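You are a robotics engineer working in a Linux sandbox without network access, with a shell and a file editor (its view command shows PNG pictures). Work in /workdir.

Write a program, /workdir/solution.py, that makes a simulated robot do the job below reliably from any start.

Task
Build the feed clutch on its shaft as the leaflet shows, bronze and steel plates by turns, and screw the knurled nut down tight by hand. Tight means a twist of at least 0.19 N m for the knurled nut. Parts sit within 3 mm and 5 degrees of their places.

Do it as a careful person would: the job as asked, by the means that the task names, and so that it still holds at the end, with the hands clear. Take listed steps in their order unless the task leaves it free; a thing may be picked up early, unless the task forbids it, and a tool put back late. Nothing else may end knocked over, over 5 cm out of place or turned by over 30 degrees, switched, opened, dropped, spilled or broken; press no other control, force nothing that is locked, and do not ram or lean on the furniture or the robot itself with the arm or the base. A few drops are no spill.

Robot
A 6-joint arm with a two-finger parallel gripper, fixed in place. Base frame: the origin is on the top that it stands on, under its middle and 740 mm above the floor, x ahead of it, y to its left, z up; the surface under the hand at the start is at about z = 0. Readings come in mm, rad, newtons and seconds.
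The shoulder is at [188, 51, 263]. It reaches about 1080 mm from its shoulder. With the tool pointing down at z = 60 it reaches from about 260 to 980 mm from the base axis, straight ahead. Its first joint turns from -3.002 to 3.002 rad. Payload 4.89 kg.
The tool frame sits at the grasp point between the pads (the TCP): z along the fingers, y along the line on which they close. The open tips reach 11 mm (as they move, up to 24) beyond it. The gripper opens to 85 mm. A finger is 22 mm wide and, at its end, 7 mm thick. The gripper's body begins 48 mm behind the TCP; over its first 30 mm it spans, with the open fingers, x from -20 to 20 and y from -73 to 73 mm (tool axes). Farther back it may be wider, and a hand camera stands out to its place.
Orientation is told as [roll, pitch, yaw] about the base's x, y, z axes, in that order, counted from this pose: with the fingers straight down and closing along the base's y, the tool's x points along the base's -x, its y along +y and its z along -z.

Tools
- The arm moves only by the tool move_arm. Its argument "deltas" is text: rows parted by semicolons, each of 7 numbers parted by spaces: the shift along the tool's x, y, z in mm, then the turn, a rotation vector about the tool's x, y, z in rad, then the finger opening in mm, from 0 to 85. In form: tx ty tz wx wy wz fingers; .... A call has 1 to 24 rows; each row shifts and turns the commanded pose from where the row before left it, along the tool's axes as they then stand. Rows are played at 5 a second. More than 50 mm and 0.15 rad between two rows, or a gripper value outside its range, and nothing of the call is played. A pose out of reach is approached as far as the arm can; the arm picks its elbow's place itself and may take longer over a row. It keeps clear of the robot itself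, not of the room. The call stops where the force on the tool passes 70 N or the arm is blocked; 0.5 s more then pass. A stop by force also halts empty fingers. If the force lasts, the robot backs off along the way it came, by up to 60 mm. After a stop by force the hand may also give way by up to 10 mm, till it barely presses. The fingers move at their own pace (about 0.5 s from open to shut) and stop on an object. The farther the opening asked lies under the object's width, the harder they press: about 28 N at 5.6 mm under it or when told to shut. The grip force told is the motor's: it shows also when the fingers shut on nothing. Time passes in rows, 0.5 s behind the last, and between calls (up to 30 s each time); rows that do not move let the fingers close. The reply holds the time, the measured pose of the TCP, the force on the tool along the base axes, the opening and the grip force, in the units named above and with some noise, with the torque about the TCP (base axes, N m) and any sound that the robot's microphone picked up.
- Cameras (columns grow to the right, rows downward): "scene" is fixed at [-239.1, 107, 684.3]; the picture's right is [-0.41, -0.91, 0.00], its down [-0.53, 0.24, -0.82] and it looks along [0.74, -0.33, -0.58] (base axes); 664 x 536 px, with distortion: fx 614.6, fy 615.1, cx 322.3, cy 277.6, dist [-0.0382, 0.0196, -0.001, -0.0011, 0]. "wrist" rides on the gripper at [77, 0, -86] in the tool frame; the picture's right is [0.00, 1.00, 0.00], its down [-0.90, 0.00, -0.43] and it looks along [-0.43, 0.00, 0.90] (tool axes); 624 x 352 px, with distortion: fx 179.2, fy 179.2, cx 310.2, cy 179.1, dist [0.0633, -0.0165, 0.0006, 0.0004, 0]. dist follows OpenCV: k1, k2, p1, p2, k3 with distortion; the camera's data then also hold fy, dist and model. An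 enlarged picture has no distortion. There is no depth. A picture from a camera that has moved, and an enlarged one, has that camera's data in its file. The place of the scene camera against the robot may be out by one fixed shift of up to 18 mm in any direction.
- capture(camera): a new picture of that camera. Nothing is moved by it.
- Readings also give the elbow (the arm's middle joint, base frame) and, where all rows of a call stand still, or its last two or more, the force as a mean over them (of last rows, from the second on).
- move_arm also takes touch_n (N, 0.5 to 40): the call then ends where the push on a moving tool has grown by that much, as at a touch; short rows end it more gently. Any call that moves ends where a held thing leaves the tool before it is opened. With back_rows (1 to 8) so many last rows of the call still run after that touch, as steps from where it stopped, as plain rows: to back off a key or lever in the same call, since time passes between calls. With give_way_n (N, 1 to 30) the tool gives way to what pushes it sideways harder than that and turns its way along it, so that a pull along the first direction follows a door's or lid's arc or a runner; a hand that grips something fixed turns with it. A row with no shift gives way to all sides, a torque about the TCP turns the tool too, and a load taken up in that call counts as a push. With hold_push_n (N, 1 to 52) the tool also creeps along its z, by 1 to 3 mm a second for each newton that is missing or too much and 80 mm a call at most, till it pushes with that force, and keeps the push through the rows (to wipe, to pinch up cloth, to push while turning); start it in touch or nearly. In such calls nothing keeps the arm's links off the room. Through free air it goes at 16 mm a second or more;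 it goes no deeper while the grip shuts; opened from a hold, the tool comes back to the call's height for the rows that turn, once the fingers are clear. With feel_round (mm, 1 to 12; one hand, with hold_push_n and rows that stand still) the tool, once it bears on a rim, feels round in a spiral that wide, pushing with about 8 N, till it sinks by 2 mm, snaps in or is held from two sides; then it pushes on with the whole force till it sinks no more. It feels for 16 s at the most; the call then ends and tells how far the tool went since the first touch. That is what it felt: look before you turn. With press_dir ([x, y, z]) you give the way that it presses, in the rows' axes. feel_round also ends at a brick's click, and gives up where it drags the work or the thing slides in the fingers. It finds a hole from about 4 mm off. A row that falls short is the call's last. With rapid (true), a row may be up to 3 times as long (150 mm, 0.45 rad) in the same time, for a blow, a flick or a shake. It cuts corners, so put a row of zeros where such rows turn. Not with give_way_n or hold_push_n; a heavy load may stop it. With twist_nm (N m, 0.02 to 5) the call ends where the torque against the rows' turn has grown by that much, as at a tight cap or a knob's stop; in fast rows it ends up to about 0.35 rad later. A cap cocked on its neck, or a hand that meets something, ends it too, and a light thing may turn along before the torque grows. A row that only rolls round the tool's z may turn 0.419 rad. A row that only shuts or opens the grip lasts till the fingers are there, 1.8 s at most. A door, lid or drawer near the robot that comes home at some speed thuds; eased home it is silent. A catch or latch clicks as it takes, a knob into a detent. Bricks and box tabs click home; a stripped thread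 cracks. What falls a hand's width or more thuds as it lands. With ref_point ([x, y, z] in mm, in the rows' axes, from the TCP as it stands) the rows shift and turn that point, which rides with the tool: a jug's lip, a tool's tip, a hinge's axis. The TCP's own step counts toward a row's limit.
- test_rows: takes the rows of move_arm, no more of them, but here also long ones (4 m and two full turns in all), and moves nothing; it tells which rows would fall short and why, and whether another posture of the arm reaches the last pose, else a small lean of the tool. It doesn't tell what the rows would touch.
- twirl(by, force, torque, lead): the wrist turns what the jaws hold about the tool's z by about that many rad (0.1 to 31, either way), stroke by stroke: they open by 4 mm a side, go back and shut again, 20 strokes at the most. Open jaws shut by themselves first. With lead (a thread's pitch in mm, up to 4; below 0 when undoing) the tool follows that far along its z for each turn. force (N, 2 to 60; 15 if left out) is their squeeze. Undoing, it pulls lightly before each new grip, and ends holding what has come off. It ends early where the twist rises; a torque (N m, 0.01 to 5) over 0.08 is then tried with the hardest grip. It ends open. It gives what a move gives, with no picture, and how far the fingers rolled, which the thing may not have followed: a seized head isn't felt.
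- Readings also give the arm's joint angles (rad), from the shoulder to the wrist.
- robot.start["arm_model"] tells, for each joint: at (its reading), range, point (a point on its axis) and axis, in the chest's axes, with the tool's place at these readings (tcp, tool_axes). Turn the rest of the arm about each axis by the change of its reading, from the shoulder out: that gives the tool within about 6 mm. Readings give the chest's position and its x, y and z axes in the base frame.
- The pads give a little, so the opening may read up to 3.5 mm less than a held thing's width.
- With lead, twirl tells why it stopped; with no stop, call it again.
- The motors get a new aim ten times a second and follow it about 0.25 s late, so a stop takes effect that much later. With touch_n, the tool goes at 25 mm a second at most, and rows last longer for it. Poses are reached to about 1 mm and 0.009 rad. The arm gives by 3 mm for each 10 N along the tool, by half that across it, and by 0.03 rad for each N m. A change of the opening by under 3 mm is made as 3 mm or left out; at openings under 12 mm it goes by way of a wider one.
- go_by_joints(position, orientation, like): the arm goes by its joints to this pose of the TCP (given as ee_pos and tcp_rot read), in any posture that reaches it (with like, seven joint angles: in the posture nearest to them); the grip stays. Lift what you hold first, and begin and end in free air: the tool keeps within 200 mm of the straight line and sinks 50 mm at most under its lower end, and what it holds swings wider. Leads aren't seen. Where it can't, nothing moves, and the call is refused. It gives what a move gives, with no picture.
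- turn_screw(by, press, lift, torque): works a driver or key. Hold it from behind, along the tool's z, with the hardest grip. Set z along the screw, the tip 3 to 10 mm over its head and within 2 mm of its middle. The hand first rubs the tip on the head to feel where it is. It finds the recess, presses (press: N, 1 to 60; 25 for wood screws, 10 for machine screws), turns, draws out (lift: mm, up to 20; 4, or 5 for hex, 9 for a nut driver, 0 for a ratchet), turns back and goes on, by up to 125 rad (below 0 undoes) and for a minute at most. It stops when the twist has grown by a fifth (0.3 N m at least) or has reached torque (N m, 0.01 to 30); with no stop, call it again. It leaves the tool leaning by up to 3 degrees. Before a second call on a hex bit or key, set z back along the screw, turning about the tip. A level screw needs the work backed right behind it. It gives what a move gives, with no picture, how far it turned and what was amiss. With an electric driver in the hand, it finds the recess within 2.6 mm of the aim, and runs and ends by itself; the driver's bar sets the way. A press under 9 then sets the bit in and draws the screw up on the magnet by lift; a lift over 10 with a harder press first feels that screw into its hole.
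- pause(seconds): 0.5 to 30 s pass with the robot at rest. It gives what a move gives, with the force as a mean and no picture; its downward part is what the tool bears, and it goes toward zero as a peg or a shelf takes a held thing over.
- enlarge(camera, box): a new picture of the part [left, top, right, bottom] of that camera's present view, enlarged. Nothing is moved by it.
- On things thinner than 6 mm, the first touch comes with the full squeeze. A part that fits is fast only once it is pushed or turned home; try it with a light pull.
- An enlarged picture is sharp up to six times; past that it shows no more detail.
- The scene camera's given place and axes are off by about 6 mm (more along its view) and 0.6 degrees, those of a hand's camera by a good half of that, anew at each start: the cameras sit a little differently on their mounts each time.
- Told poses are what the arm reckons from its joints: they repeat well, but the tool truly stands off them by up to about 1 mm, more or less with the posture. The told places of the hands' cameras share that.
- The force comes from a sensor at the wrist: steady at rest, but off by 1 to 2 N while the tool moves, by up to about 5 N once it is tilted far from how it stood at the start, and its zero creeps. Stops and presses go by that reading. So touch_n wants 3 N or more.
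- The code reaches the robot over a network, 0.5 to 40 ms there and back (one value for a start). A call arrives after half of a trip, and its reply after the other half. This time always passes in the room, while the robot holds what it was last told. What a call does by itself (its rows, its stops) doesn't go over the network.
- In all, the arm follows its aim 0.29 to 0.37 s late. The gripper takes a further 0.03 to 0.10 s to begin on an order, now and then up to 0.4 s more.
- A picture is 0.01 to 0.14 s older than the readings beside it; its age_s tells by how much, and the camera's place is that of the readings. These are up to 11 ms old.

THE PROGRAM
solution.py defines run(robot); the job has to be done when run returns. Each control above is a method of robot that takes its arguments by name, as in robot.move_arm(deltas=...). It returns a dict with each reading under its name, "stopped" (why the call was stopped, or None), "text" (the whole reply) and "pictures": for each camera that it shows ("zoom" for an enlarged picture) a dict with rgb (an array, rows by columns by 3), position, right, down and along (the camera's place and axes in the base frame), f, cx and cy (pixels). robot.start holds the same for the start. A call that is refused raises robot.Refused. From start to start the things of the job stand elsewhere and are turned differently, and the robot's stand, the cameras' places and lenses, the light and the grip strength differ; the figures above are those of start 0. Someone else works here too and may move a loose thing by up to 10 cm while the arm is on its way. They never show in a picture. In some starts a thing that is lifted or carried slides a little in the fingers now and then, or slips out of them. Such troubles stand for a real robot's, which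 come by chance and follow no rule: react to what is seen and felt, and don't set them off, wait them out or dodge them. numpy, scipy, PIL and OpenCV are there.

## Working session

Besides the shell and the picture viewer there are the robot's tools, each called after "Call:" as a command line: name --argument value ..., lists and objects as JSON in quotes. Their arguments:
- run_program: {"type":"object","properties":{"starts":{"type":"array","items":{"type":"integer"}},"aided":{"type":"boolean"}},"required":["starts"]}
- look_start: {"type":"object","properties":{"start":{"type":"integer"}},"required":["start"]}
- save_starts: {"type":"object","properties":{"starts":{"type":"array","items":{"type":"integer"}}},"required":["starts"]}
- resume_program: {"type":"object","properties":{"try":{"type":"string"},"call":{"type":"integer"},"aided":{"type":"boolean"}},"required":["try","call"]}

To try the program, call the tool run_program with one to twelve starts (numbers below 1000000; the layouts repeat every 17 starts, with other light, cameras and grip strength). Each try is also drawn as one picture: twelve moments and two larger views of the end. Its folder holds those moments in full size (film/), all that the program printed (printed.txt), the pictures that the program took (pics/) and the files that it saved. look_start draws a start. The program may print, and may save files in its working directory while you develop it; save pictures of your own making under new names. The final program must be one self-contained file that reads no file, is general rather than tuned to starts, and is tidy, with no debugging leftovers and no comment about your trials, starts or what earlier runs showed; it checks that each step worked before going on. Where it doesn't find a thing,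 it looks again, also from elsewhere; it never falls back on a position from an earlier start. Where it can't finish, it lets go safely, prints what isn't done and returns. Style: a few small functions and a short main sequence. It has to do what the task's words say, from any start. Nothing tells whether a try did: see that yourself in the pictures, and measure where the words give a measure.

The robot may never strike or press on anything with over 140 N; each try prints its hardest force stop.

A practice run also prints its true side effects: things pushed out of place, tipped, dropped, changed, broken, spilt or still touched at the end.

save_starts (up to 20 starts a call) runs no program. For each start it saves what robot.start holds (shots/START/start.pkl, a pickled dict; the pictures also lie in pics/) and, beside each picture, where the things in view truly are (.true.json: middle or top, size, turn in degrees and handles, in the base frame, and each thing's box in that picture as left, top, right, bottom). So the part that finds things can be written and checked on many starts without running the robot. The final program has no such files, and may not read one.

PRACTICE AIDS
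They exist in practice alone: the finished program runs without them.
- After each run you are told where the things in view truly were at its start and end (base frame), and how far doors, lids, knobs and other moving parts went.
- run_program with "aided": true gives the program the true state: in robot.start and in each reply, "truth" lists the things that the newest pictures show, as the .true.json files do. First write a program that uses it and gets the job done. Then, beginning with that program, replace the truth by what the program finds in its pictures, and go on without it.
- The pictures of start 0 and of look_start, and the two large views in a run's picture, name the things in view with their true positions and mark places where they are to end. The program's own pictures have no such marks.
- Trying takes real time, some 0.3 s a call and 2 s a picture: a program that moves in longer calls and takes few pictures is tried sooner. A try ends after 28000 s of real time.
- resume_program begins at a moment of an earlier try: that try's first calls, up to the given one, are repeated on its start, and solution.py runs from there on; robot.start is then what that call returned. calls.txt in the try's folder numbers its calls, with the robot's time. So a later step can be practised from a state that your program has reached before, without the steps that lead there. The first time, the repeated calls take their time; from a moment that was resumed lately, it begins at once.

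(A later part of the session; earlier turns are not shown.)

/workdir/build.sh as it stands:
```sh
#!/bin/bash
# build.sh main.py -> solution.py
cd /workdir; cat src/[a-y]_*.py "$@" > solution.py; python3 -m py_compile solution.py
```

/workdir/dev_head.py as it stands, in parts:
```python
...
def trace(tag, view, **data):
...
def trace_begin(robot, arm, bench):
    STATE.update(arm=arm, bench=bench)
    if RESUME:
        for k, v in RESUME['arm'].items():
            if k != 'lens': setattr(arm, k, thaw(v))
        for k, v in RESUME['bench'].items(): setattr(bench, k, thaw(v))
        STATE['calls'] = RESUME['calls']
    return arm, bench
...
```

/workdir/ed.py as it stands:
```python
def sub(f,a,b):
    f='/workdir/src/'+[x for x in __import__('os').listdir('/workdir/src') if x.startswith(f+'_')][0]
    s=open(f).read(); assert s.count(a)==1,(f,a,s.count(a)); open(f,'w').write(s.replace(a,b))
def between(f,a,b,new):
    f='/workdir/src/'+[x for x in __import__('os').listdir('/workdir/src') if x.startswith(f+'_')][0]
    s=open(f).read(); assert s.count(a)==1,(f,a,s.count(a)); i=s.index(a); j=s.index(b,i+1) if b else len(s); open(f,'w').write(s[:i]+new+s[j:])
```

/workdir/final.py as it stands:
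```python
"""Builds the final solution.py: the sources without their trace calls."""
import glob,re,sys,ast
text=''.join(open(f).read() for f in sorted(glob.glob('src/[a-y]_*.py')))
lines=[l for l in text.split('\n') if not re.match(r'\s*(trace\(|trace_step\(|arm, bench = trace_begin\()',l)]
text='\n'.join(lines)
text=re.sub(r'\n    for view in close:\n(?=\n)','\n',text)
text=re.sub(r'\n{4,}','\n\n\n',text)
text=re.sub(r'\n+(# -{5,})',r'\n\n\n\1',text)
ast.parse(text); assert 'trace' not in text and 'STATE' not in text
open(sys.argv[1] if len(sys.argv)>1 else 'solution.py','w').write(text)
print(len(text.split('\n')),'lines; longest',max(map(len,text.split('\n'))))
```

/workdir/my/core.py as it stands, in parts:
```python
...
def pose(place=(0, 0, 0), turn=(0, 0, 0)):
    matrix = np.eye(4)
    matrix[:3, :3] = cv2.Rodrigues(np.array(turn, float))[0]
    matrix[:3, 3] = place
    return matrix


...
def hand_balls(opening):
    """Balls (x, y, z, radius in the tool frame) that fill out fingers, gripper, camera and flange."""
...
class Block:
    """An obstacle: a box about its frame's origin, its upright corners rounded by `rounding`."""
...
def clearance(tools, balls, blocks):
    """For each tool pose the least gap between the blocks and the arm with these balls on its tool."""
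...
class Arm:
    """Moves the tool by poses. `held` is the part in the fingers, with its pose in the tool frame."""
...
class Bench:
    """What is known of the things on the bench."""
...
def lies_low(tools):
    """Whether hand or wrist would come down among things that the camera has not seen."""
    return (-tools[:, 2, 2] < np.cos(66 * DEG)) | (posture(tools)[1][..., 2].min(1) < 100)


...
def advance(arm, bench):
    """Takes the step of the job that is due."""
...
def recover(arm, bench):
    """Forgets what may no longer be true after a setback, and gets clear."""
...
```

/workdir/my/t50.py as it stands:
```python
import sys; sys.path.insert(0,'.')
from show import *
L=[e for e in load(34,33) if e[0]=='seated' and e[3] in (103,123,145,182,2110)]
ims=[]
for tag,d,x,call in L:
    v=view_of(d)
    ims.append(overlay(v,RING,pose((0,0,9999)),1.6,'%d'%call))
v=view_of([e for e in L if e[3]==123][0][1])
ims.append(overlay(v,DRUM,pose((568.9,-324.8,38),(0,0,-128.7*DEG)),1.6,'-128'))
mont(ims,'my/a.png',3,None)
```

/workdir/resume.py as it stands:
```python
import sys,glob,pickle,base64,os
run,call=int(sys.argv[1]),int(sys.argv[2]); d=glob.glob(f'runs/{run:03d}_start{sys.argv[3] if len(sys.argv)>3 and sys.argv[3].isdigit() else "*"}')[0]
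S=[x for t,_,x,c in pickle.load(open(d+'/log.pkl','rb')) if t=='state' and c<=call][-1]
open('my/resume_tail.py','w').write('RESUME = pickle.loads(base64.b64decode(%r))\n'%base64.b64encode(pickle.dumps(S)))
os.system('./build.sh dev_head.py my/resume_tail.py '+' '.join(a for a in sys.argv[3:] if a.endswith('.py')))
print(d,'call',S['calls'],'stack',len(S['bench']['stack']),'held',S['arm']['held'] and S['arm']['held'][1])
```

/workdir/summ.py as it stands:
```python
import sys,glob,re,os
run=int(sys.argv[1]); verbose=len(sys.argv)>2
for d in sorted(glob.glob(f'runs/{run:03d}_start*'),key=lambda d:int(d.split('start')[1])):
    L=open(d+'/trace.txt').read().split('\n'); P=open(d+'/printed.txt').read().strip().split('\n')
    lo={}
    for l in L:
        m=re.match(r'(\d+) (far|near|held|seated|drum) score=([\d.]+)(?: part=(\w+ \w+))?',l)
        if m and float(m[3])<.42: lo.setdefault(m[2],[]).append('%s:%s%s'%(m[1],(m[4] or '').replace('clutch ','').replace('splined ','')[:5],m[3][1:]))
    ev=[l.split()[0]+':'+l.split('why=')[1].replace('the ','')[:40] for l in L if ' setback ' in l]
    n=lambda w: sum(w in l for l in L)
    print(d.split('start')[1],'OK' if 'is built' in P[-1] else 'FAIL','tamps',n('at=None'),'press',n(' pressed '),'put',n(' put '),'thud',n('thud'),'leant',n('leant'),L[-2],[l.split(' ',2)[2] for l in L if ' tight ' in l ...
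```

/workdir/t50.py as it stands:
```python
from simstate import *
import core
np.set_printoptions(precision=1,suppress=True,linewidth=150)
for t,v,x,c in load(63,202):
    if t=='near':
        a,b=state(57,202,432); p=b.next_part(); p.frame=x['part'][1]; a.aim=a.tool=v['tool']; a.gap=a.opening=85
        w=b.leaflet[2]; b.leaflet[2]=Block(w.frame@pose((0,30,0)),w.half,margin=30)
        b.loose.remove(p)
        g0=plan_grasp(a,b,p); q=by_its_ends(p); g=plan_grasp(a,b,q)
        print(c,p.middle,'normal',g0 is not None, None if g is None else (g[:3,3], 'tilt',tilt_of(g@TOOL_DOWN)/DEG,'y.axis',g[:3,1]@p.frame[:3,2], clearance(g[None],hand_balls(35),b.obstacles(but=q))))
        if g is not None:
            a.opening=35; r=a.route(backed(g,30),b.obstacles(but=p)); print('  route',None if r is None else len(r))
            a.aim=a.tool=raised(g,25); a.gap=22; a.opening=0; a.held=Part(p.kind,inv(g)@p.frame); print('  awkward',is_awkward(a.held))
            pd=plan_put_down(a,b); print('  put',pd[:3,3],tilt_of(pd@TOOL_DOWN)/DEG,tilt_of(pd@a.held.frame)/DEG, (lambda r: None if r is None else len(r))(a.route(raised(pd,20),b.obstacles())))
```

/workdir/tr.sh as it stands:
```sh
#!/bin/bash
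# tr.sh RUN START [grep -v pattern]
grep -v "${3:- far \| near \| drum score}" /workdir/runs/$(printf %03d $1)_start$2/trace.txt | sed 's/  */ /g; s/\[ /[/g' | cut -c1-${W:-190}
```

```bash
cd /workdir; python3 - <<'E'
from ed import sub
sub('h','''        merit[(room < 4) | (clearance(tools, hand_balls(arm.gap), floors) < -3) | lies_low(tools)] = -np.inf
''','''        above = clearance(tools, np.vstack([hand_balls(arm.gap), wide]), floors)
        merit[(room < 4) | (above < -3) | lies_low(tools)] = -np.inf
''')
E
./build.sh dev_head.py; python3 t50.py | grep put; cat > m_w.py <<'E'
def experiment(robot):
    arm, bench = trace_begin(robot, Arm(robot), Bench())
    w = bench.leaflet[2]
    if not w.margin: bench.leaflet[2] = Block(w.frame @ pose((0, 30, 0)), w.half, margin=30)
    n, bad = len(bench.stack), 0
    for _ in range(12):
        try:
            advance(arm, bench)
        except Setback as s:
            trace('setback', None, why=s); recover(arm, bench); bad += 1
        if len(bench.stack) > n or bad > 1: break
E
python3 resume.py 57 432 202 m_w.py
```

```text
  put [544.1 -10.8  47.6] 44.9990094413811 45.0 14
  put [548.6 -11.1  43.3] 54.56591291997254 29.99999999999998 18
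  put [544.  -11.4  48.2] 43.25505930157618 45.00000000000001 13
  put [548.7 -11.   43.2] 54.96118901454346 30.000000000000004 18
runs/057_start202 call 430 stack 13 held None
```

Call:
resume_program --try "057_start202" --call 430

```text
start 202: the program ran to its end; ended at 653 s after 28 calls; force stops 0; side effects: none; picture: runs/064_start202/film.png
truly, at the start (base frame, mm): thrust ring middle [116.0, 545.0, 26.0], turned -45.0 degrees; clutch drum middle [325.0, 274.0, 24.0], turned 112.0 degrees; splined hub middle [-72.0, 317.0, 21.0], turned 31.0 degrees; lugged bronze plate middle [-12.0, 418.0, 26.0], turned -61.0 degrees; splined steel plate middle [319.0, -52.0, 26.0], turned -3.0 degrees; lugged bronze plate middle [53.0, 353.0, 26.0], turned -53.0 degrees; splined steel plate middle [405.0, -83.0, 26.0], turned 31.0 degrees; lugged bronze plate middle [118.0, 288.0, 26.0], turned -45.0 degrees; splined steel plate middle [492.0, -115.0, 26.0], turned 65.0 degrees; lugged bronze plate middle [52.0, 481.0, 26.0], turned -37.0 degrees; splined steel plate middle [350.0, 33.0, 26.0], turned 99.0 degrees; lugged bronze plate middle [117.0, 416.0, 26.0], turned -29.0 degrees; pressure plate middle [436.0, 1.0, 21.0], turned -20.0 degrees; clutch spring middle [240.0, 141.0, 18.0], turned 4.0 degrees; spring collar middle [381.0, 117.0, 27.0], turned -20.0 degrees; knurled nut middle [496.0, 53.0, 21.0], turned -103.0 degrees
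truly, at the end (base frame, mm): clutch drum middle [251.0, 208.0, 62.0], turned 134.0 degrees; lugged bronze plate middle [252.0, 208.0, 73.0], turned -46.0 degrees; lugged bronze plate middle [251.0, 208.0, 60.0], turned -134.0 degrees; lugged bronze plate middle [252.0, 209.0, 54.0], turned -43.0 degrees; lugged bronze plate middle [251.0, 208.0, 79.0], turned -46.0 degrees; lugged bronze plate middle [251.0, 208.0, 66.0], turned -46.0 degrees; pressure plate middle [251.0, 208.0, 88.0], turned 18.0 degrees; clutch spring middle [251.0, 208.0, 106.0], turned 158.0 degrees; spring collar middle [381.0, 117.0, 27.0], turned -20.0 degrees; knurled nut middle [496.0, 53.0, 21.0], turned -103.0 degrees; parts board middle [114.0, 413.0, 14.0], turned -45.0 degrees; leaflet middle [460.0, 419.0, 133.0], turned -46.0 degrees; parts board middle [434.0, -3.0, 14.0], turned -20.0 degrees
```

```bash
cd /workdir; W=200 ./tr.sh 64 202 zzz | head -50
```

```text
432 far score=0.49 part=clutch spring [744.4 233.3 15.6] yaw -45.3 tilt 85.1
434 near score=0.40 part=clutch spring [745.1 233.4 15.3] yaw -45.1 tilt 84.9
437 gripped gap=22.70 off=[0.09 0.2 0.64] lean=86.59
440 put part=clutch spring [536.4 -32.8 25.6] yaw -45.3 tilt 45.1 stop=stopped in row 11: the force on the tool
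444 far score=0.80 part=clutch spring [536.8 -38.9 14. ] yaw -4.5 tilt 0.0
446 near score=0.64 part=clutch spring [537.3 -38.9 14. ] yaw 2.1 tilt 0.0
449 gripped gap=31.60 off=[0.24 0.19 0.11] lean=0.00
452 held score=0.64 part=clutch spring [251.6 207.7 148. ] yaw 46.1 tilt 3.8 expected=[250.9 207.5 148.3]
454 lowered short=0.51 at=[0.38 -0.02 94.71]
458 seated score=0.58 part=clutch spring [251. 208.2 93.3] yaw 134.5 tilt 0.4 off=[-0.03 -0.19 -0.38]
cpu 18
```

```bash
cd /workdir; python3 final.py; cp solution.py my/final_v3.py; python3 -m pyflakes solution.py 2>&1 | head; rm -rf src_bak_064; cp -r src src_bak_064; ./build.sh dev_head.py; grep -c RESUME solution.py; grep -n "^RESUME" solution.py | cut -c1-60
```

```text
1753 lines; longest 120
python3.13: No module named pyflakes
7
1777:RESUME = None
```

Call:
run_program --starts '[74,75,76,77,78,79,80,81,82,83,84,89]'

```text
start 74: the program ran to its end; ended at 833 s after 476 calls; force stops 0; side effects: none; picture: runs/065_start74/film.png
truly, at the start (base frame, mm): thrust ring middle [930.0, -312.0, 26.0], turned -160.0 degrees; clutch drum middle [839.0, -530.0, 24.0], turned 23.0 degrees; splined hub middle [990.0, -279.0, 29.0], turned 24.0 degrees; lugged bronze plate middle [868.0, -143.0, 26.0], turned -176.0 degrees; splined steel plate middle [398.0, -206.0, 26.0], turned -159.0 degrees; lugged bronze plate middle [781.0, -175.0, 26.0], turned -168.0 degrees; splined steel plate middle [306.0, -212.0, 26.0], turned -125.0 degrees; lugged bronze plate middle [695.0, -207.0, 26.0], turned -160.0 degrees; lugged bronze plate middle [899.0, -228.0, 26.0], turned -152.0 degrees; splined steel plate middle [405.0, -295.0, 26.0], turned -57.0 degrees; lugged bronze plate middle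 [813.0, -260.0, 26.0], turned -144.0 degrees; pressure plate middle [284.0, -296.0, 21.0], turned -26.0 degrees; clutch spring middle [524.0, -406.0, 12.0], turned -122.0 degrees; spring collar middle [411.0, -385.0, 27.0], turned -176.0 degrees; knurled nut middle [264.0, -446.0, 14.0], turned -144.0 degrees
truly, at the end (base frame, mm): clutch drum middle [570.0, -325.0, 62.0], turned 94.0 degrees; lugged bronze plate middle [570.0, -326.0, 73.0], turned -175.0 degrees; lugged bronze plate middle [570.0, -326.0, 66.0], turned -174.0 degrees; lugged bronze plate middle [570.0, -326.0, 54.0], turned -174.0 degrees; lugged bronze plate middle [569.0, -326.0, 79.0], turned -175.0 degrees; lugged bronze plate middle [570.0, -326.0, 60.0], turned -175.0 degrees; pressure plate middle [570.0, -325.0, 87.0], turned 63.0 degrees; clutch spring middle [569.0, -325.0, 105.0], turned -115.0 degrees; spring collar middle [570.0, -325.0, 120.0], turned -148.0 degrees; knurled nut middle [570.0, -325.0, 130.0], turned -97.0 degrees; leaflet middle [534.0, -551.0, 133.0], turned 180.0 degrees; parts board middle [811.0, -255.0, 14.0], turned -160.0 degrees; parts board middle [313.0, -297.0, 14.0], turned -176.0 degrees
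Setback: the bronze plate slipped out of the fingers.
Setback: the pressure plate has moved.
Setback: the spring collar slipped out of the fingers.
The clutch is built and its nut is tight.

start 75: the program ran to its end; ended at 725 s after 417 calls; force stops 0; side effects: none; picture: runs/065_start75/film.png
truly, at the start (base frame, mm): thrust ring middle [964.0, -347.0, 26.0], turned -165.0 degrees; clutch drum middle [602.0, -199.0, 24.0], turned -38.0 degrees; splined hub middle [767.0, -401.0, 35.0], turned -131.0 degrees; lugged bronze plate middle [919.0, -173.0, 26.0], turned 179.0 degrees; splined steel plate middle [391.0, -266.0, 26.0], turned -165.0 degrees; lugged bronze plate middle [830.0, -196.0, 26.0], turned -173.0 degrees; splined steel plate middle [299.0, -263.0, 26.0], turned -131.0 degrees; lugged bronze plate middle [740.0, -219.0, 26.0], turned -165.0 degrees; splined steel plate middle [207.0, -259.0, 26.0], turned -97.0 degrees; lugged bronze plate middle [941.0, -260.0, 26.0], turned -157.0 degrees; splined steel plate middle [387.0, -356.0, 26.0], turned -63.0 degrees; lugged bronze plate middle [852.0, -283.0, 26.0], turned -149.0 degrees; pressure plate middle [286.0, -444.0, 21.0], turned -12.0 degrees; clutch spring middle [426.0, -174.0, 12.0], turned 58.0 degrees; spring collar middle [384.0, -446.0, 27.0], turned 178.0 degrees; knurled nut middle [324.0, -526.0, 7.0], turned 79.0 degrees
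truly, at the end (base frame, mm): clutch drum middle [570.0, -325.0, 62.0], turned -90.0 degrees; lugged bronze plate middle [570.0, -325.0, 79.0], turned 179.0 degrees; lugged bronze plate middle [570.0, -326.0, 66.0], turned -180.0 degrees; lugged bronze plate middle [570.0, -325.0, 54.0], turned -177.0 degrees; splined steel plate middle [570.0, -324.0, 76.0], turned -59.0 degrees; lugged bronze plate middle [569.0, -325.0, 73.0], turned 179.0 degrees; lugged bronze plate middle [570.0, -325.0, 60.0], turned 180.0 degrees; pressure plate middle [570.0, -325.0, 87.0], turned 59.0 degrees; clutch spring middle [569.0, -325.0, 105.0], turned 60.0 degrees; spring collar middle [570.0, -325.0, 119.0], turned -161.0 degrees; knurled nut middle [570.0, -325.0, 130.0], turned 110.0 degrees; leaflet middle [694.0, -580.0, 133.0], turned 180.0 degrees; parts board middle [296.0, -348.0, 14.0], turned 178.0 degrees; parts board middle [851.0, -278.0, 14.0], turned -165.0 degrees
Setback: the clutch drum has moved.
The clutch is built and its nut is tight.

start 76: the program ran to its end; ended at 867 s after 496 calls; force stops 0; side effects: none; picture: runs/065_start76/film.png
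truly, at the start (base frame, mm): thrust ring middle [931.0, -393.0, 26.0], turned 179.0 degrees; clutch drum middle [1041.0, -286.0, 24.0], turned 24.0 degrees; splined hub middle [629.0, -334.0, 28.0], turned 77.0 degrees; lugged bronze plate middle [934.0, -213.0, 26.0], turned 163.0 degrees; splined steel plate middle [459.0, -127.0, 26.0], turned -160.0 degrees; lugged bronze plate middle [842.0, -211.0, 26.0], turned 171.0 degrees; splined steel plate middle [367.0, -131.0, 26.0], turned -126.0 degrees; lugged bronze plate middle [750.0, -210.0, 26.0], turned 179.0 degrees; splined steel plate middle [275.0, -135.0, 26.0], turned -92.0 degrees; lugged bronze plate middle [932.0, -303.0, 26.0], turned -173.0 degrees; splined steel plate middle [463.0, -217.0, 26.0], turned -58.0 degrees; lugged bronze plate middle [840.0, -301.0, 26.0], turned -165.0 degrees; pressure plate middle [350.0, -272.0, 21.0], turned -161.0 degrees; clutch spring middle [283.0, -366.0, 18.0], turned -112.0 degrees; spring collar middle [467.0, -307.0, 27.0], turned -177.0 degrees; knurled nut middle [374.0, -471.0, 7.0], turned 177.0 degrees
truly, at the end (base frame, mm): clutch drum middle [620.0, -275.0, 62.0], turned 3.0 degrees; lugged bronze plate middle [620.0, -275.0, 79.0], turned -177.0 degrees; lugged bronze plate middle [619.0, -275.0, 67.0], turned -178.0 degrees; lugged bronze plate middle [619.0, -276.0, 73.0], turned -177.0 degrees; lugged bronze plate middle [620.0, -274.0, 60.0], turned -177.0 degrees; pressure plate middle [620.0, -275.0, 88.0], turned -62.0 degrees; clutch spring middle [619.0, -275.0, 106.0], turned -91.0 degrees; spring collar middle [620.0, -275.0, 120.0], turned -161.0 degrees; knurled nut middle [620.0, -275.0, 130.0], turned -154.0 degrees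; leaflet middle [665.0, -558.0, 133.0], turned 177.0 degrees; parts board middle [840.0, -296.0, 14.0], turned 179.0 degrees; parts board middle [371.0, -216.0, 14.0], turned -177.0 degrees
Setback: the bronze plate slipped out of the fingers.
Setback: the bronze plate slipped out of the fingers.
Setback: the pressure plate slipped out of the fingers.
Setback: the clutch spring slipped out of the fingers.
Setback: the clutch spring has moved.
Setback: the clutch spring slipped out of the fingers.
The clutch is built and its nut is tight.

start 77: the program ran to its end; ended at 717 s after 400 calls; force stops 0; side effects: none; picture: runs/065_start77/film.png
truly, at the start (base frame, mm): thrust ring middle [940.0, -336.0, 26.0], turned -167.0 degrees; clutch drum middle [1039.0, -251.0, 24.0], turned -107.0 degrees; splined hub middle [893.0, -404.0, 28.0], turned 9.0 degrees; lugged bronze plate middle [901.0, -160.0, 26.0], turned 177.0 degrees; splined steel plate middle [492.0, -187.0, 26.0], turned -179.0 degrees; lugged bronze plate middle [811.0, -180.0, 26.0], turned -175.0 degrees; splined steel plate middle [403.0, -163.0, 26.0], turned -145.0 degrees; lugged bronze plate middle [721.0, -201.0, 26.0], turned -167.0 degrees; splined steel plate middle [315.0, -138.0, 26.0], turned -111.0 degrees; lugged bronze plate middle [920.0, -248.0, 26.0], turned -159.0 degrees; splined steel plate middle [468.0, -274.0, 26.0], turned -77.0 degrees; lugged bronze plate middle [831.0, -268.0, 26.0], turned -151.0 degrees; pressure plate middle [342.0, -234.0, 21.0], turned 66.0 degrees; clutch spring middle [226.0, -285.0, 26.0], turned 149.0 degrees; spring collar middle [444.0, -361.0, 27.0], turned 164.0 degrees; knurled nut middle [375.0, -322.0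, 21.0], turned 43.0 degrees
truly, at the end (base frame, mm): clutch drum middle [620.0, -275.0, 62.0], turned -100.0 degrees; lugged bronze plate middle [620.0, -276.0, 79.0], turned 170.0 degrees; lugged bronze plate middle [620.0, -275.0, 66.0], turned 173.0 degrees; lugged bronze plate middle [620.0, -275.0, 54.0], turned 173.0 degrees; splined steel plate middle [620.0, -275.0, 76.0], turned -65.0 degrees; lugged bronze plate middle [620.0, -275.0, 73.0], turned 173.0 degrees; lugged bronze plate middle [620.0, -275.0, 60.0], turned 173.0 degrees; pressure plate middle [620.0, -275.0, 87.0], turned 115.0 degrees; clutch spring middle [619.0, -274.0, 105.0], turned -170.0 degrees; spring collar middle [620.0, -275.0, 119.0], turned -178.0 degrees; knurled nut middle [620.0, -275.0, 130.0], turned 64.0 degrees; parts board middle [830.0, -263.0, 14.0], turned -167.0 degrees; leaflet middle [636.0, -580.0, 133.0], turned -180.0 degrees; parts board middle [381.0, -245.0, 14.0], turned 164.0 degrees
The clutch is built and its nut is tight.

start 78: the program ran to its end; ended at 753 s after 435 calls; force stops 0; side effects: none; picture: runs/065_start78/film.png
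truly, at the start (base frame, mm): thrust ring middle [894.0, -330.0, 26.0], turned -168.0 degrees; clutch drum middle [712.0, -381.0, 38.0], turned -51.0 degrees; splined hub middle [996.0, -342.0, 21.0], turned -83.0 degrees; lugged bronze plate middle [857.0, -154.0, 26.0], turned 176.0 degrees; splined steel plate middle [463.0, -186.0, 26.0], turned -164.0 degrees; lugged bronze plate middle [767.0, -173.0, 26.0], turned -176.0 degrees; splined steel plate middle [371.0, -185.0, 26.0], turned -130.0 degrees; lugged bronze plate middle [677.0, -191.0, 26.0], turned -168.0 degrees; splined steel plate middle [279.0, -184.0, 26.0], turned -96.0 degrees; lugged bronze plate middle [875.0, -242.0, 26.0], turned -160.0 degrees; splined steel plate middle [462.0, -276.0, 26.0], turned -62.0 degrees; lugged bronze plate middle [785.0, -261.0, 26.0], turned -152.0 degrees; pressure plate middle [370.0, -275.0, 21.0], turned 179.0 degrees; clutch spring middle [306.0, -311.0, 26.0], turned 129.0 degrees; spring collar middle [461.0, -366.0, 27.0], turned 179.0 degrees; knurled nut middle [343.0, -407.0, 17.0], turned 169.0 degrees
truly, at the end (base frame, mm): clutch drum middle [570.0, -325.0, 62.0], turned -89.0 degrees; lugged bronze plate middle [571.0, -325.0, 79.0], turned 180.0 degrees; lugged bronze plate middle [570.0, -325.0, 66.0], turned 180.0 degrees; lugged bronze plate middle [570.0, -325.0, 54.0], turned -179.0 degrees; lugged bronze plate middle [571.0, -325.0, 73.0], turned 180.0 degrees; lugged bronze plate middle [570.0, -325.0, 60.0], turned -179.0 degrees; pressure plate middle [570.0, -325.0, 87.0], turned -122.0 degrees; clutch spring middle [569.0, -324.0, 105.0], turned 152.0 degrees; spring collar middle [570.0, -325.0, 119.0], turned -162.0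 degrees; knurled nut middle [570.0, -325.0, 130.0], turned -148.0 degrees; parts board middle [369.0, -270.0, 14.0], turned 179.0 degrees; leaflet middle [460.0, -610.0, 133.0], turned 179.0 degrees; parts board middle [784.0, -256.0, 14.0], turned -168.0 degrees
The clutch is built and its nut is tight.

start 79: the program ran to its end; ended at 765 s after 435 calls; force stops 0; side effects: none; picture: runs/065_start79/film.png
truly, at the start (base frame, mm): thrust ring middle [896.0, -266.0, 26.0], turned -161.0 degrees; clutch drum middle [681.0, -315.0, 38.0], turned 167.0 degrees; splined hub middle [963.0, -320.0, 21.0], turned -120.0 degrees; lugged bronze plate middle [836.0, -96.0, 26.0], turned -177.0 degrees; splined steel plate middle [377.0, -220.0, 26.0], turned -163.0 degrees; lugged bronze plate middle [749.0, -127.0, 26.0], turned -169.0 degrees; splined steel plate middle [285.0, -220.0, 26.0], turned -129.0 degrees; lugged bronze plate middle [663.0, -157.0, 26.0], turned -161.0 degrees; splined steel plate middle [193.0, -220.0, 26.0], turned -95.0 degrees; lugged bronze plate middle [866.0, -181.0, 26.0], turned -153.0 degrees; splined steel plate middle [377.0, -310.0, 26.0], turned -61.0 degrees; lugged bronze plate middle [779.0, -212.0, 26.0], turned -145.0 degrees; pressure plate middle [285.0, -310.0, 21.0], turned 180.0 degrees; clutch spring middle [259.0, -146.0, 12.0], turned -60.0 degrees; spring collar middle [377.0, -400.0, 27.0], turned 180.0 degrees; knurled nut middle [267.0, -459.0, 7.0], turned 167.0 degrees
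truly, at the end (base frame, mm): clutch drum middle [520.0, -275.0, 62.0], turned 179.0 degrees; lugged bronze plate middle [520.0, -274.0, 79.0], turned 178.0 degrees; lugged bronze plate middle [520.0, -275.0, 66.0], turned 178.0 degrees; lugged bronze plate middle [520.0, -276.0, 54.0], turned 177.0 degrees; lugged bronze plate middle [519.0, -275.0, 73.0], turned 179.0 degrees; lugged bronze plate middle [520.0, -275.0, 60.0], turned 178.0 degrees; pressure plate middle [520.0, -275.0, 87.0], turned -123.0 degrees; clutch spring middle [519.0, -275.0, 105.0], turned -27.0 degrees; spring collar middle [519.0, -275.0, 119.0], turned -161.0 degrees; knurled nut middle [520.0, -275.0, 130.0], turned -163.0 degrees; leaflet middle [527.0, -580.0, 133.0], turned 180.0 degrees; parts board middle [285.0, -305.0, 14.0], turned 180.0 degrees; parts board middle [778.0, -207.0, 14.0], turned -161.0 degrees
Setback: the fingers did not close on the splined hub.
The clutch is built and its nut is tight.

start 80: the program ran to its end; ended at 773 s after 430 calls; force stops 0; side effects: none; picture: runs/065_start80/film.png
truly, at the start (base frame, mm): thrust ring middle [955.0, -352.0, 26.0], turned -175.0 degrees; clutch drum middle [613.0, -187.0, 24.0], turned -38.0 degrees; splined hub middle [619.0, -352.0, 21.0], turned -108.0 degrees; lugged bronze plate middle [939.0, -173.0, 26.0], turned 169.0 degrees; splined steel plate middle [387.0, -196.0, 26.0], turned -169.0 degrees; lugged bronze plate middle [848.0, -181.0, 26.0], turned 177.0 degrees; splined steel plate middle [296.0, -186.0, 26.0], turned -135.0 degrees; lugged bronze plate middle [756.0, -190.0, 26.0], turned -175.0 degrees; splined steel plate middle [204.0, -176.0, 26.0],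 turned -101.0 degrees; lugged bronze plate middle [947.0, -263.0, 26.0], turned -167.0 degrees; splined steel plate middle [378.0, -285.0, 26.0], turned -67.0 degrees; lugged bronze plate middle [856.0, -271.0, 26.0], turned -159.0 degrees; pressure plate middle [208.0, -329.0, 21.0], turned 90.0 degrees; clutch spring middle [208.0, -407.0, 18.0], turned -92.0 degrees; spring collar middle [368.0, -375.0, 27.0], turned 174.0 degrees; knurled nut middle [307.0, -410.0, 18.0], turned 173.0 degrees
truly, at the end (base frame, mm): clutch drum middle [570.0, -275.0, 62.0], turned -88.0 degrees; lugged bronze plate middle [570.0, -275.0, 79.0], turned -178.0 degrees; lugged bronze plate middle [570.0, -275.0, 66.0], turned 179.0 degrees; lugged bronze plate middle [570.0, -275.0, 54.0], turned 180.0 degrees; lugged bronze plate middle [569.0, -275.0, 73.0], turned -179.0 degrees; lugged bronze plate middle [570.0, -275.0, 60.0], turned -180.0 degrees; pressure plate middle [570.0, -275.0, 87.0], turned -179.0 degrees; clutch spring middle [569.0, -275.0, 105.0], turned -42.0 degrees; spring collar middle [570.0, -275.0, 119.0], turned -167.0 degrees; knurled nut middle [570.0, -275.0, 130.0], turned 179.0 degrees; leaflet middle [502.0, -547.0, 133.0], turned -177.0 degrees; parts board middle [287.0, -270.0, 14.0], turned 174.0 degrees; parts board middle [855.0, -266.0, 14.0], turned -175.0 degrees
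Setback: the clutch drum has moved.
The clutch is built and its nut is tight.

start 81: the program ran to its end; ended at 677 s after 384 calls; force stops 0; side effects: none; picture: runs/065_start81/film.png
truly, at the start (base frame, mm): thrust ring middle [848.0, -412.0, 26.0], turned 178.0 degrees; clutch drum middle [738.0, -127.0, 24.0], turned 154.0 degrees; splined hub middle [505.0, -365.0, 21.0], turned -134.0 degrees; lugged bronze plate middle [854.0, -232.0, 26.0], turned 162.0 degrees; splined steel plate middle [352.0, -227.0, 26.0], turned -169.0 degrees; lugged bronze plate middle [763.0, -229.0, 26.0], turned 170.0 degrees; splined steel plate middle [261.0, -217.0, 26.0], turned -135.0 degrees; lugged bronze plate middle [671.0, -225.0, 26.0], turned 178.0 degrees; splined steel plate middle [169.0, -208.0, 26.0], turned -101.0 degrees; lugged bronze plate middle [851.0, -322.0, 26.0], turned -174.0 degrees; splined steel plate middle [343.0, -316.0, 26.0], turned -67.0 degrees; lugged bronze plate middle [759.0, -319.0, 26.0], turned -166.0 degrees; clutch spring middle [448.0, -271.0, 18.0], turned 48.0 degrees; spring collar middle [334.0, -406.0, 27.0], turned 174.0 degrees; knurled nut middle [262.0, -380.0, 21.0], turned -177.0 degrees; parts board middle [759.0, -314.0, 14.0], turned 178.0 degrees
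truly, at the end (base frame, mm): clutch drum middle [520.0, -275.0, 62.0], turned 91.0 degrees; lugged bronze plate middle [520.0, -276.0, 79.0], turned -179.0 degrees; lugged bronze plate middle [520.0, -276.0, 67.0], turned -178.0 degrees; lugged bronze plate middle [520.0, -276.0, 54.0], turned 180.0 degrees; lugged bronze plate middle [520.0, -275.0, 73.0], turned -179.0 degrees; lugged bronze plate middle [521.0, -275.0, 60.0], turned -178.0 degrees; pressure plate middle [520.0, -275.0, 88.0], turned -121.0 degrees; clutch spring middle [520.0, -275.0, 106.0], turned 41.0 degrees; spring collar middle [520.0, -275.0, 120.0], turned -151.0 degrees; knurled nut middle [520.0, -275.0, 130.0], turned -145.0 degrees; leaflet middle [520.0, -564.0, 133.0], turned 180.0 degrees; parts board middle [759.0, -314.0, 14.0], turned 178.0 degrees; parts board middle [252.0, -302.0, 14.0], turned 174.0 degrees
The clutch is built and its nut is tight.

start 82: the program ran to its end; ended at 756 s after 426 calls; force stops 0; side effects: none; picture: runs/065_start82/film.png
truly, at the start (base frame, mm): thrust ring middle [771.0, -418.0, 26.0], turned 179.0 degrees; clutch drum middle [891.0, -246.0, 24.0], turned -118.0 degrees; splined hub middle [846.0, -427.0, 21.0], turned -147.0 degrees; lugged bronze plate middle [774.0, -238.0, 26.0], turned 163.0 degrees; splined steel plate middle [297.0, -257.0, 26.0], turned -159.0 degrees; lugged bronze plate middle [682.0, -237.0, 26.0], turned 171.0 degrees; splined steel plate middle [205.0, -263.0, 26.0], turned -125.0 degrees; lugged bronze plate middle [590.0, -235.0, 26.0], turned 179.0 degrees; splined steel plate middle [114.0, -270.0, 26.0], turned -91.0 degrees; lugged bronze plate middle [773.0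, -328.0, 26.0], turned -173.0 degrees; splined steel plate middle [304.0, -347.0, 26.0], turned -57.0 degrees; lugged bronze plate middle [681.0, -327.0, 26.0], turned -165.0 degrees; clutch spring middle [399.0, -366.0, 18.0], turned 1.0 degrees; spring collar middle [310.0, -436.0, 27.0], turned -176.0 degrees; knurled nut middle [164.0, -499.0, 14.0], turned 67.0 degrees; parts board middle [681.0, -322.0, 14.0], turned 179.0 degrees
truly, at the end (base frame, mm): clutch drum middle [470.0, -325.0, 62.0], turned -179.0 degrees; lugged bronze plate middle [470.0, -325.0, 79.0], turned 91.0 degrees; lugged bronze plate middle [470.0, -326.0, 66.0], turned -177.0 degrees; lugged bronze plate middle [470.0, -326.0, 54.0], turned -177.0 degrees; lugged bronze plate middle [470.0, -325.0, 73.0], turned -177.0 degrees; lugged bronze plate middle [470.0, -326.0, 60.0], turned -177.0 degrees; pressure plate middle [470.0, -325.0, 88.0], turned 124.0 degrees; clutch spring middle [470.0, -325.0, 106.0], turned 41.0 degrees; spring collar middle [470.0, -326.0, 120.0], turned -121.0 degrees; knurled nut middle [470.0, -325.0, 130.0], turned 110.0 degrees; leaflet middle [428.0, -610.0, 133.0], turned -178.0 degrees; parts board middle [681.0, -322.0, 14.0], turned 179.0 degrees; parts board middle [212.0, -348.0, 14.0], turned -176.0 degrees
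Setback: the clutch drum has moved.
Setback: the spring collar slipped out of the fingers.
The clutch is built and its nut is tight.

start 83: the program ran to its end; ended at 783 s after 448 calls; force stops 0; side effects: none; picture: runs/065_start83/film.png
truly, at the start (base frame, mm): thrust ring middle [116.0, 545.0, 26.0], turned -45.0 degrees; clutch drum middle [325.0, 274.0, 24.0], turned 112.0 degrees; splined hub middle [-72.0, 317.0, 21.0], turned 31.0 degrees; lugged bronze plate middle [-12.0, 418.0, 26.0], turned -61.0 degrees; splined steel plate middle [319.0, -52.0, 26.0], turned -3.0 degrees; lugged bronze plate middle [53.0, 353.0, 26.0], turned -53.0 degrees; splined steel plate middle [405.0, -83.0, 26.0], turned 31.0 degrees; lugged bronze plate middle [118.0, 288.0, 26.0], turned -45.0 degrees; splined steel plate middle [492.0, -115.0, 26.0], turned 65.0 degrees; lugged bronze plate middle [52.0, 481.0, 26.0], turned -37.0 degrees; splined steel plate middle [350.0, 33.0, 26.0], turned 99.0 degrees; lugged bronze plate middle [117.0, 416.0, 26.0], turned -29.0 degrees; pressure plate middle [436.0, 1.0, 21.0], turned -20.0 degrees; clutch spring middle [240.0, 141.0, 18.0], turned 4.0 degrees; spring collar middle [381.0, 118.0, 27.0], turned -20.0 degrees; knurled nut middle [496.0, 53.0, 21.0], turned -103.0 degrees
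truly, at the end (base frame, mm): clutch drum middle [251.0, 209.0, 62.0], turned 134.0 degrees; lugged bronze plate middle [250.0, 208.0, 73.0], turned -135.0 degrees; lugged bronze plate middle [251.0, 208.0, 60.0], turned -135.0 degrees; lugged bronze plate middle [252.0, 208.0, 54.0], turned -134.0 degrees; splined steel plate middle [251.0, 209.0, 76.0], turned 135.0 degrees; lugged bronze plate middle [252.0, 209.0, 79.0], turned -135.0 degrees; lugged bronze plate middle [251.0, 208.0, 66.0], turned -45.0 degrees; pressure plate middle [251.0, 209.0, 88.0], turned 17.0 degrees; clutch spring middle [250.0, 208.0, 105.0], turned -74.0 degrees; spring collar middle [251.0, 209.0, 120.0], turned -1.0 degrees; knurled nut middle [251.0, 209.0, 130.0], turned -74.0 degrees; leaflet middle [460.0, 419.0, 133.0], turned -46.0 degrees; parts board middle [114.0, 413.0, 14.0], turned -45.0 degrees; parts board middle [434.0, -3.0, 14.0], turned -20.0 degrees
Setback: the bronze plate slipped out of the fingers.
Setback: the bronze plate slipped out of the fingers.
Setback: the clutch spring slipped out of the fingers.
The clutch is built and its nut is tight.

start 84: the program ran to its end; ended at 746 s after 418 calls; force stops 0; side effects: none; picture: runs/065_start84/film.png
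truly, at the start (base frame, mm): thrust ring middle [902.0, -395.0, 26.0], turned 174.0 degrees; clutch drum middle [602.0, -407.0, 24.0], turned 9.0 degrees; splined hub middle [837.0, -537.0, 21.0], turned -123.0 degrees; lugged bronze plate middle [919.0, -216.0, 26.0], turned 158.0 degrees; splined steel plate middle [439.0, -233.0, 26.0], turned -161.0 degrees; lugged bronze plate middle [828.0, -207.0, 26.0], turned 166.0 degrees; splined steel plate middle [348.0, -237.0, 26.0], turned -127.0 degrees; lugged bronze plate middle [736.0, -198.0, 26.0], turned 174.0 degrees; splined steel plate middle [256.0, -240.0, 26.0], turned -93.0 degrees; lugged bronze plate middle [911.0, -305.0, 26.0], turned -178.0 degrees; splined steel plate middle [443.0, -323.0, 26.0], turned -59.0 degrees; lugged bronze plate middle [819.0, -296.0, 26.0], turned -170.0 degrees; pressure plate middle [282.0, -353.0, 21.0], turned -22.0 degrees; clutch spring middle [265.0, -515.0, 12.0], turned 97.0 degrees; spring collar middle [446.0, -413.0, 27.0], turned -178.0 degrees; knurled nut middle [362.0, -437.0, 21.0], turned -36.0 degrees
truly, at the end (base frame, mm): clutch drum middle [570.0, -325.0, 62.0], turned 1.0 degrees; lugged bronze plate middle [570.0, -325.0, 79.0], turned 89.0 degrees; lugged bronze plate middle [570.0, -324.0, 67.0], turned 180.0 degrees; lugged bronze plate middle [571.0, -325.0, 54.0], turned 179.0 degrees; lugged bronze plate middle [570.0, -325.0, 73.0], turned 179.0 degrees; lugged bronze plate middle [570.0, -325.0, 60.0], turned 179.0 degrees; pressure plate middle [570.0, -325.0, 88.0], turned 56.0 degrees; clutch spring middle [570.0, -324.0, 106.0], turned 130.0 degrees; spring collar middle [570.0, -324.0, 120.0], turned -152.0 degrees;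 knurled nut middle [570.0, -325.0, 130.0], turned -6.0 degrees; leaflet middle [562.0, -611.0, 133.0], turned -174.0 degrees; parts board middle [351.0, -322.0, 14.0], turned -178.0 degrees; parts board middle [819.0, -291.0, 14.0], turned 174.0 degrees
Setback: the clutch drum has moved.
The clutch is built and its nut is tight.

start 89: the program ran to its end; ended at 795 s after 446 calls; force stops 0; side effects: none; picture: runs/065_start89/film.png
truly, at the start (base frame, mm): thrust ring middle [877.0, -358.0, 26.0], turned -177.0 degrees; clutch drum middle [884.0, -484.0, 24.0], turned 125.0 degrees; splined hub middle [557.0, -389.0, 21.0], turned 165.0 degrees; lugged bronze plate middle [867.0, -178.0, 26.0], turned 167.0 degrees; splined steel plate middle [396.0, -182.0, 26.0], turned 180.0 degrees; lugged bronze plate middle [775.0, -183.0, 26.0], turned 175.0 degrees; splined steel plate middle [308.0, -155.0, 26.0], turned -146.0 degrees; lugged bronze plate middle [684.0, -188.0, 26.0], turned -177.0 degrees; splined steel plate middle [220.0, -128.0, 26.0], turned -112.0 degrees; lugged bronze plate middle [872.0, -268.0, 26.0], turned -169.0 degrees; splined steel plate middle [369.0, -268.0, 26.0], turned -78.0 degrees; lugged bronze plate middle [780.0, -273.0, 26.0], turned -161.0 degrees; pressure plate middle [209.0, -266.0, 21.0], turned 69.0 degrees; clutch spring middle [120.0, -227.0, 12.0], turned 95.0 degrees; spring collar middle [343.0, -354.0, 27.0], turned 163.0 degrees; knurled nut middle [238.0, -475.0, 7.0], turned -165.0 degrees
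truly, at the end (base frame, mm): clutch drum middle [520.0, -275.0, 62.0], turned 94.0 degrees; lugged bronze plate middle [520.0, -275.0, 79.0], turned 95.0 degrees; lugged bronze plate middle [521.0, -275.0, 66.0], turned -173.0 degrees; lugged bronze plate middle [520.0, -276.0, 54.0], turned -173.0 degrees; lugged bronze plate middle [520.0, -275.0, 73.0], turned -174.0 degrees; lugged bronze plate middle [520.0, -275.0, 60.0], turned -174.0 degrees; pressure plate middle [520.0, -275.0, 88.0], turned 125.0 degrees; clutch spring middle [520.0, -275.0, 106.0], turned -30.0 degrees; spring collar middle [520.0, -275.0, 120.0], turned -165.0 degrees; knurled nut middle [520.0, -275.0, 130.0], turned -118.0 degrees; leaflet middle [531.0, -555.0, 133.0], turned -179.0 degrees; parts board middle [283.0, -236.0, 14.0], turned 163.0 degrees; parts board middle [780.0, -268.0, 14.0], turned -177.0 degrees
Setback: the splined hub slipped out of the fingers.
Setback: the bronze plate slipped out of the fingers.
The clutch is built and its nut is tight.
```

```bash
cd /workdir; python3 summ.py 65 2>&1 | cut -c1-220 | head -90
```

```text
74 OK tamps 2 press 23 put 2 thud 2 leant 0 cpu 81 ['twist=0.35 foot=121.63'] ['257:bronze plate slipped out of fingers', '334:pressure plate has moved', '398:spring collar slipped out of fingers'] {'near': '334:press.15
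75 OK tamps 1 press 19 put 0 thud 0 leant 0 cpu 80 ['twist=0.36 foot=121.87'] ['100:clutch drum has moved'] {'near': '100:drum.08'}
76 OK tamps 1 press 20 put 2 thud 1 leant 0 cpu 97 ['twist=0.59 foot=121.87'] ['167:bronze plate slipped out of fingers', '210:bronze plate slipped out of fingers', '327:pressure plate slipped out of fingers', '372:clutc
77 OK tamps 1 press 27 put 0 thud 0 leant 0 cpu 54 ['twist=0.35 foot=121.73'] [] {}
78 OK tamps 1 press 17 put 2 thud 0 leant 0 cpu 66 ['twist=0.40 foot=121.79'] [] {}
79 OK tamps 1 press 7 put 1 thud 0 leant 0 cpu 111 ['twist=0.46 foot=122.13'] ['111:fingers did not close on splined hub'] {}
80 OK tamps 1 press 13 put 2 thud 0 leant 0 cpu 88 ['twist=0.40 foot=121.94'] ['93:clutch drum has moved'] {'near': '93:drum.06'}
81 OK tamps 1 press 9 put 1 thud 0 leant 0 cpu 55 ['twist=0.56 foot=121.78'] [] {}
82 OK tamps 1 press 12 put 1 thud 1 leant 0 cpu 77 ['twist=0.44 foot=122.09'] ['83:clutch drum has moved', '365:spring collar slipped out of fingers'] {'near': '83:drum.12', 'drum': '126:.38'}
83 OK tamps 0 press 0 put 2 thud 1 leant 0 cpu 83 ['twist=0.55 foot=122.61'] ['132:bronze plate slipped out of fingers', '281:bronze plate slipped out of fingers', '356:clutch spring slipped out of fingers'] {}
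84 OK tamps 2 press 15 put 0 thud 0 leant 0 cpu 93 ['twist=0.36 foot=122.16'] ['91:clutch drum has moved'] {'near': '91:drum.05', 'drum': '133:.39'}
89 OK tamps 1 press 6 put 2 thud 1 leant 0 cpu 95 ['twist=0.50 foot=121.99'] ['108:splined hub slipped out of fingers', '309:bronze plate slipped out of fingers'] {'seated': '312:bronz.36'}
```

```bash
cd /workdir; for s in 75 80 82 84; do echo == $s; W=170 ./tr.sh 65 $s zzz | grep -B3 -A4 "drum has moved"; done; echo == 79; W=170 ./tr.sh 65 79 zzz | grep -B4 -A6 "did not close"
```

```text
== 75
96 seated score=0.72 part=thrust ring [569.7 -325. 35.2] yaw 0.3 tilt 0.1 off=[-0.17 -0.19 1.22]
98 far score=0.58 part=clutch drum [601.8 -198.7 0. ] yaw 52.0 tilt 0.0
100 near score=0.08 part=clutch drum [615.9 -180.3 0. ] yaw 10.5 tilt 0.0
100 setback why=the clutch drum has moved
105 survey missing=[]
107 far score=0.62 part=clutch drum [626.1 -139.8 0. ] yaw 50.1 tilt 0.0
109 near score=0.54 part=clutch drum [625.8 -139.9 0. ] yaw 50.1 tilt 0.0
112 gripped gap=61.60 off=[0.26 0.52 0.15] lean=0.00
== 80
89 seated score=0.68 part=thrust ring [569.9 -274.5 34.4] yaw -0.3 tilt 0.1 off=[0.13 0.25 0.42]
91 far score=0.57 part=clutch drum [612.6 -186.3 0. ] yaw 51.5 tilt 0.0
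93 near score=0.06 part=clutch drum [630.1 -168.9 0. ] yaw 61.0 tilt 0.0
93 setback why=the clutch drum has moved
98 survey missing=[]
100 far score=0.60 part=clutch drum [643.8 -100.1 0. ] yaw 50.9 tilt 0.0
102 near score=0.57 part=clutch drum [644. -100.3 0. ] yaw 50.8 tilt 0.0
105 gripped gap=61.50 off=[0.13 -0.07 -0.05] lean=0.00
== 82
79 seated score=0.68 part=thrust ring [470.2 -325.1 35.1] yaw 0.1 tilt 0.1 off=[-0.09 -0.08 1.13]
81 far score=0.59 part=clutch drum [891.2 -246.1 0. ] yaw 61.6 tilt 0.0
83 near score=0.12 part=clutch drum [894.4 -230.2 0. ] yaw 57.2 tilt 0.0
83 setback why=the clutch drum has moved
88 survey missing=[]
90 far score=0.57 part=clutch drum [914.9 -171.2 0. ] yaw 61.3 tilt 0.0
92 near score=0.53 part=clutch drum [914.6 -172. 0. ] yaw 61.3 tilt 0.0
95 gripped gap=61.40 off=[0.32 0.28 -0.45] lean=0.00
== 84
87 seated score=0.65 part=thrust ring [571. -324.9 34.4] yaw 0.2 tilt 0.1 off=[-0.01 0.03 0.41]
89 far score=0.53 part=clutch drum [603.1 -406.6 0. ] yaw 8.5 tilt 0.0
91 near score=0.05 part=clutch drum [591.2 -393. 0. ] yaw 80.5 tilt 0.0
91 setback why=the clutch drum has moved
96 survey missing=[]
98 far score=0.49 part=clutch drum [541.8 -427.9 0. ] yaw 8.5 tilt 0.0
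100 near score=0.49 part=clutch drum [541.8 -427.6 0. ] yaw 8.5 tilt 0.0
103 gripped gap=61.60 off=[-0.46 -0.27 1.05] lean=0.00
== 79
102 seated score=0.47 part=clutch drum [519.9 -274.9 38. ] yaw -0.5 tilt 0.3 off=[-0.06 -0.01 0.04]
104 far score=0.61 part=splined hub [962.7 -319.7 0. ] yaw 58.5 tilt 0.0
106 near score=0.55 part=splined hub [962.9 -318.6 0. ] yaw 58.6 tilt 0.0
109 gripped gap=0.00 off=[-0. -0.46 -1.19] lean=16.00
111 setback why=the fingers did not close on the splined hub
145 survey missing=[]
147 far score=0.47 part=splined hub [995.8 -392.5 0. ] yaw 62.3 tilt 0.0
149 near score=0.46 part=splined hub [994.9 -392.1 0. ] yaw 61.8 tilt 0.0
152 gripped gap=30.00 off=[-0.18 0.52 -0.16] lean=24.00
155 held score=0.53 part=splined hub [520.9 -275. 146.4] yaw 0.3 tilt 0.3 expected=[520.5 -273.4 147.3]
159 lowered short=-0.06 at=[-0.12 0.57 62.94]
```

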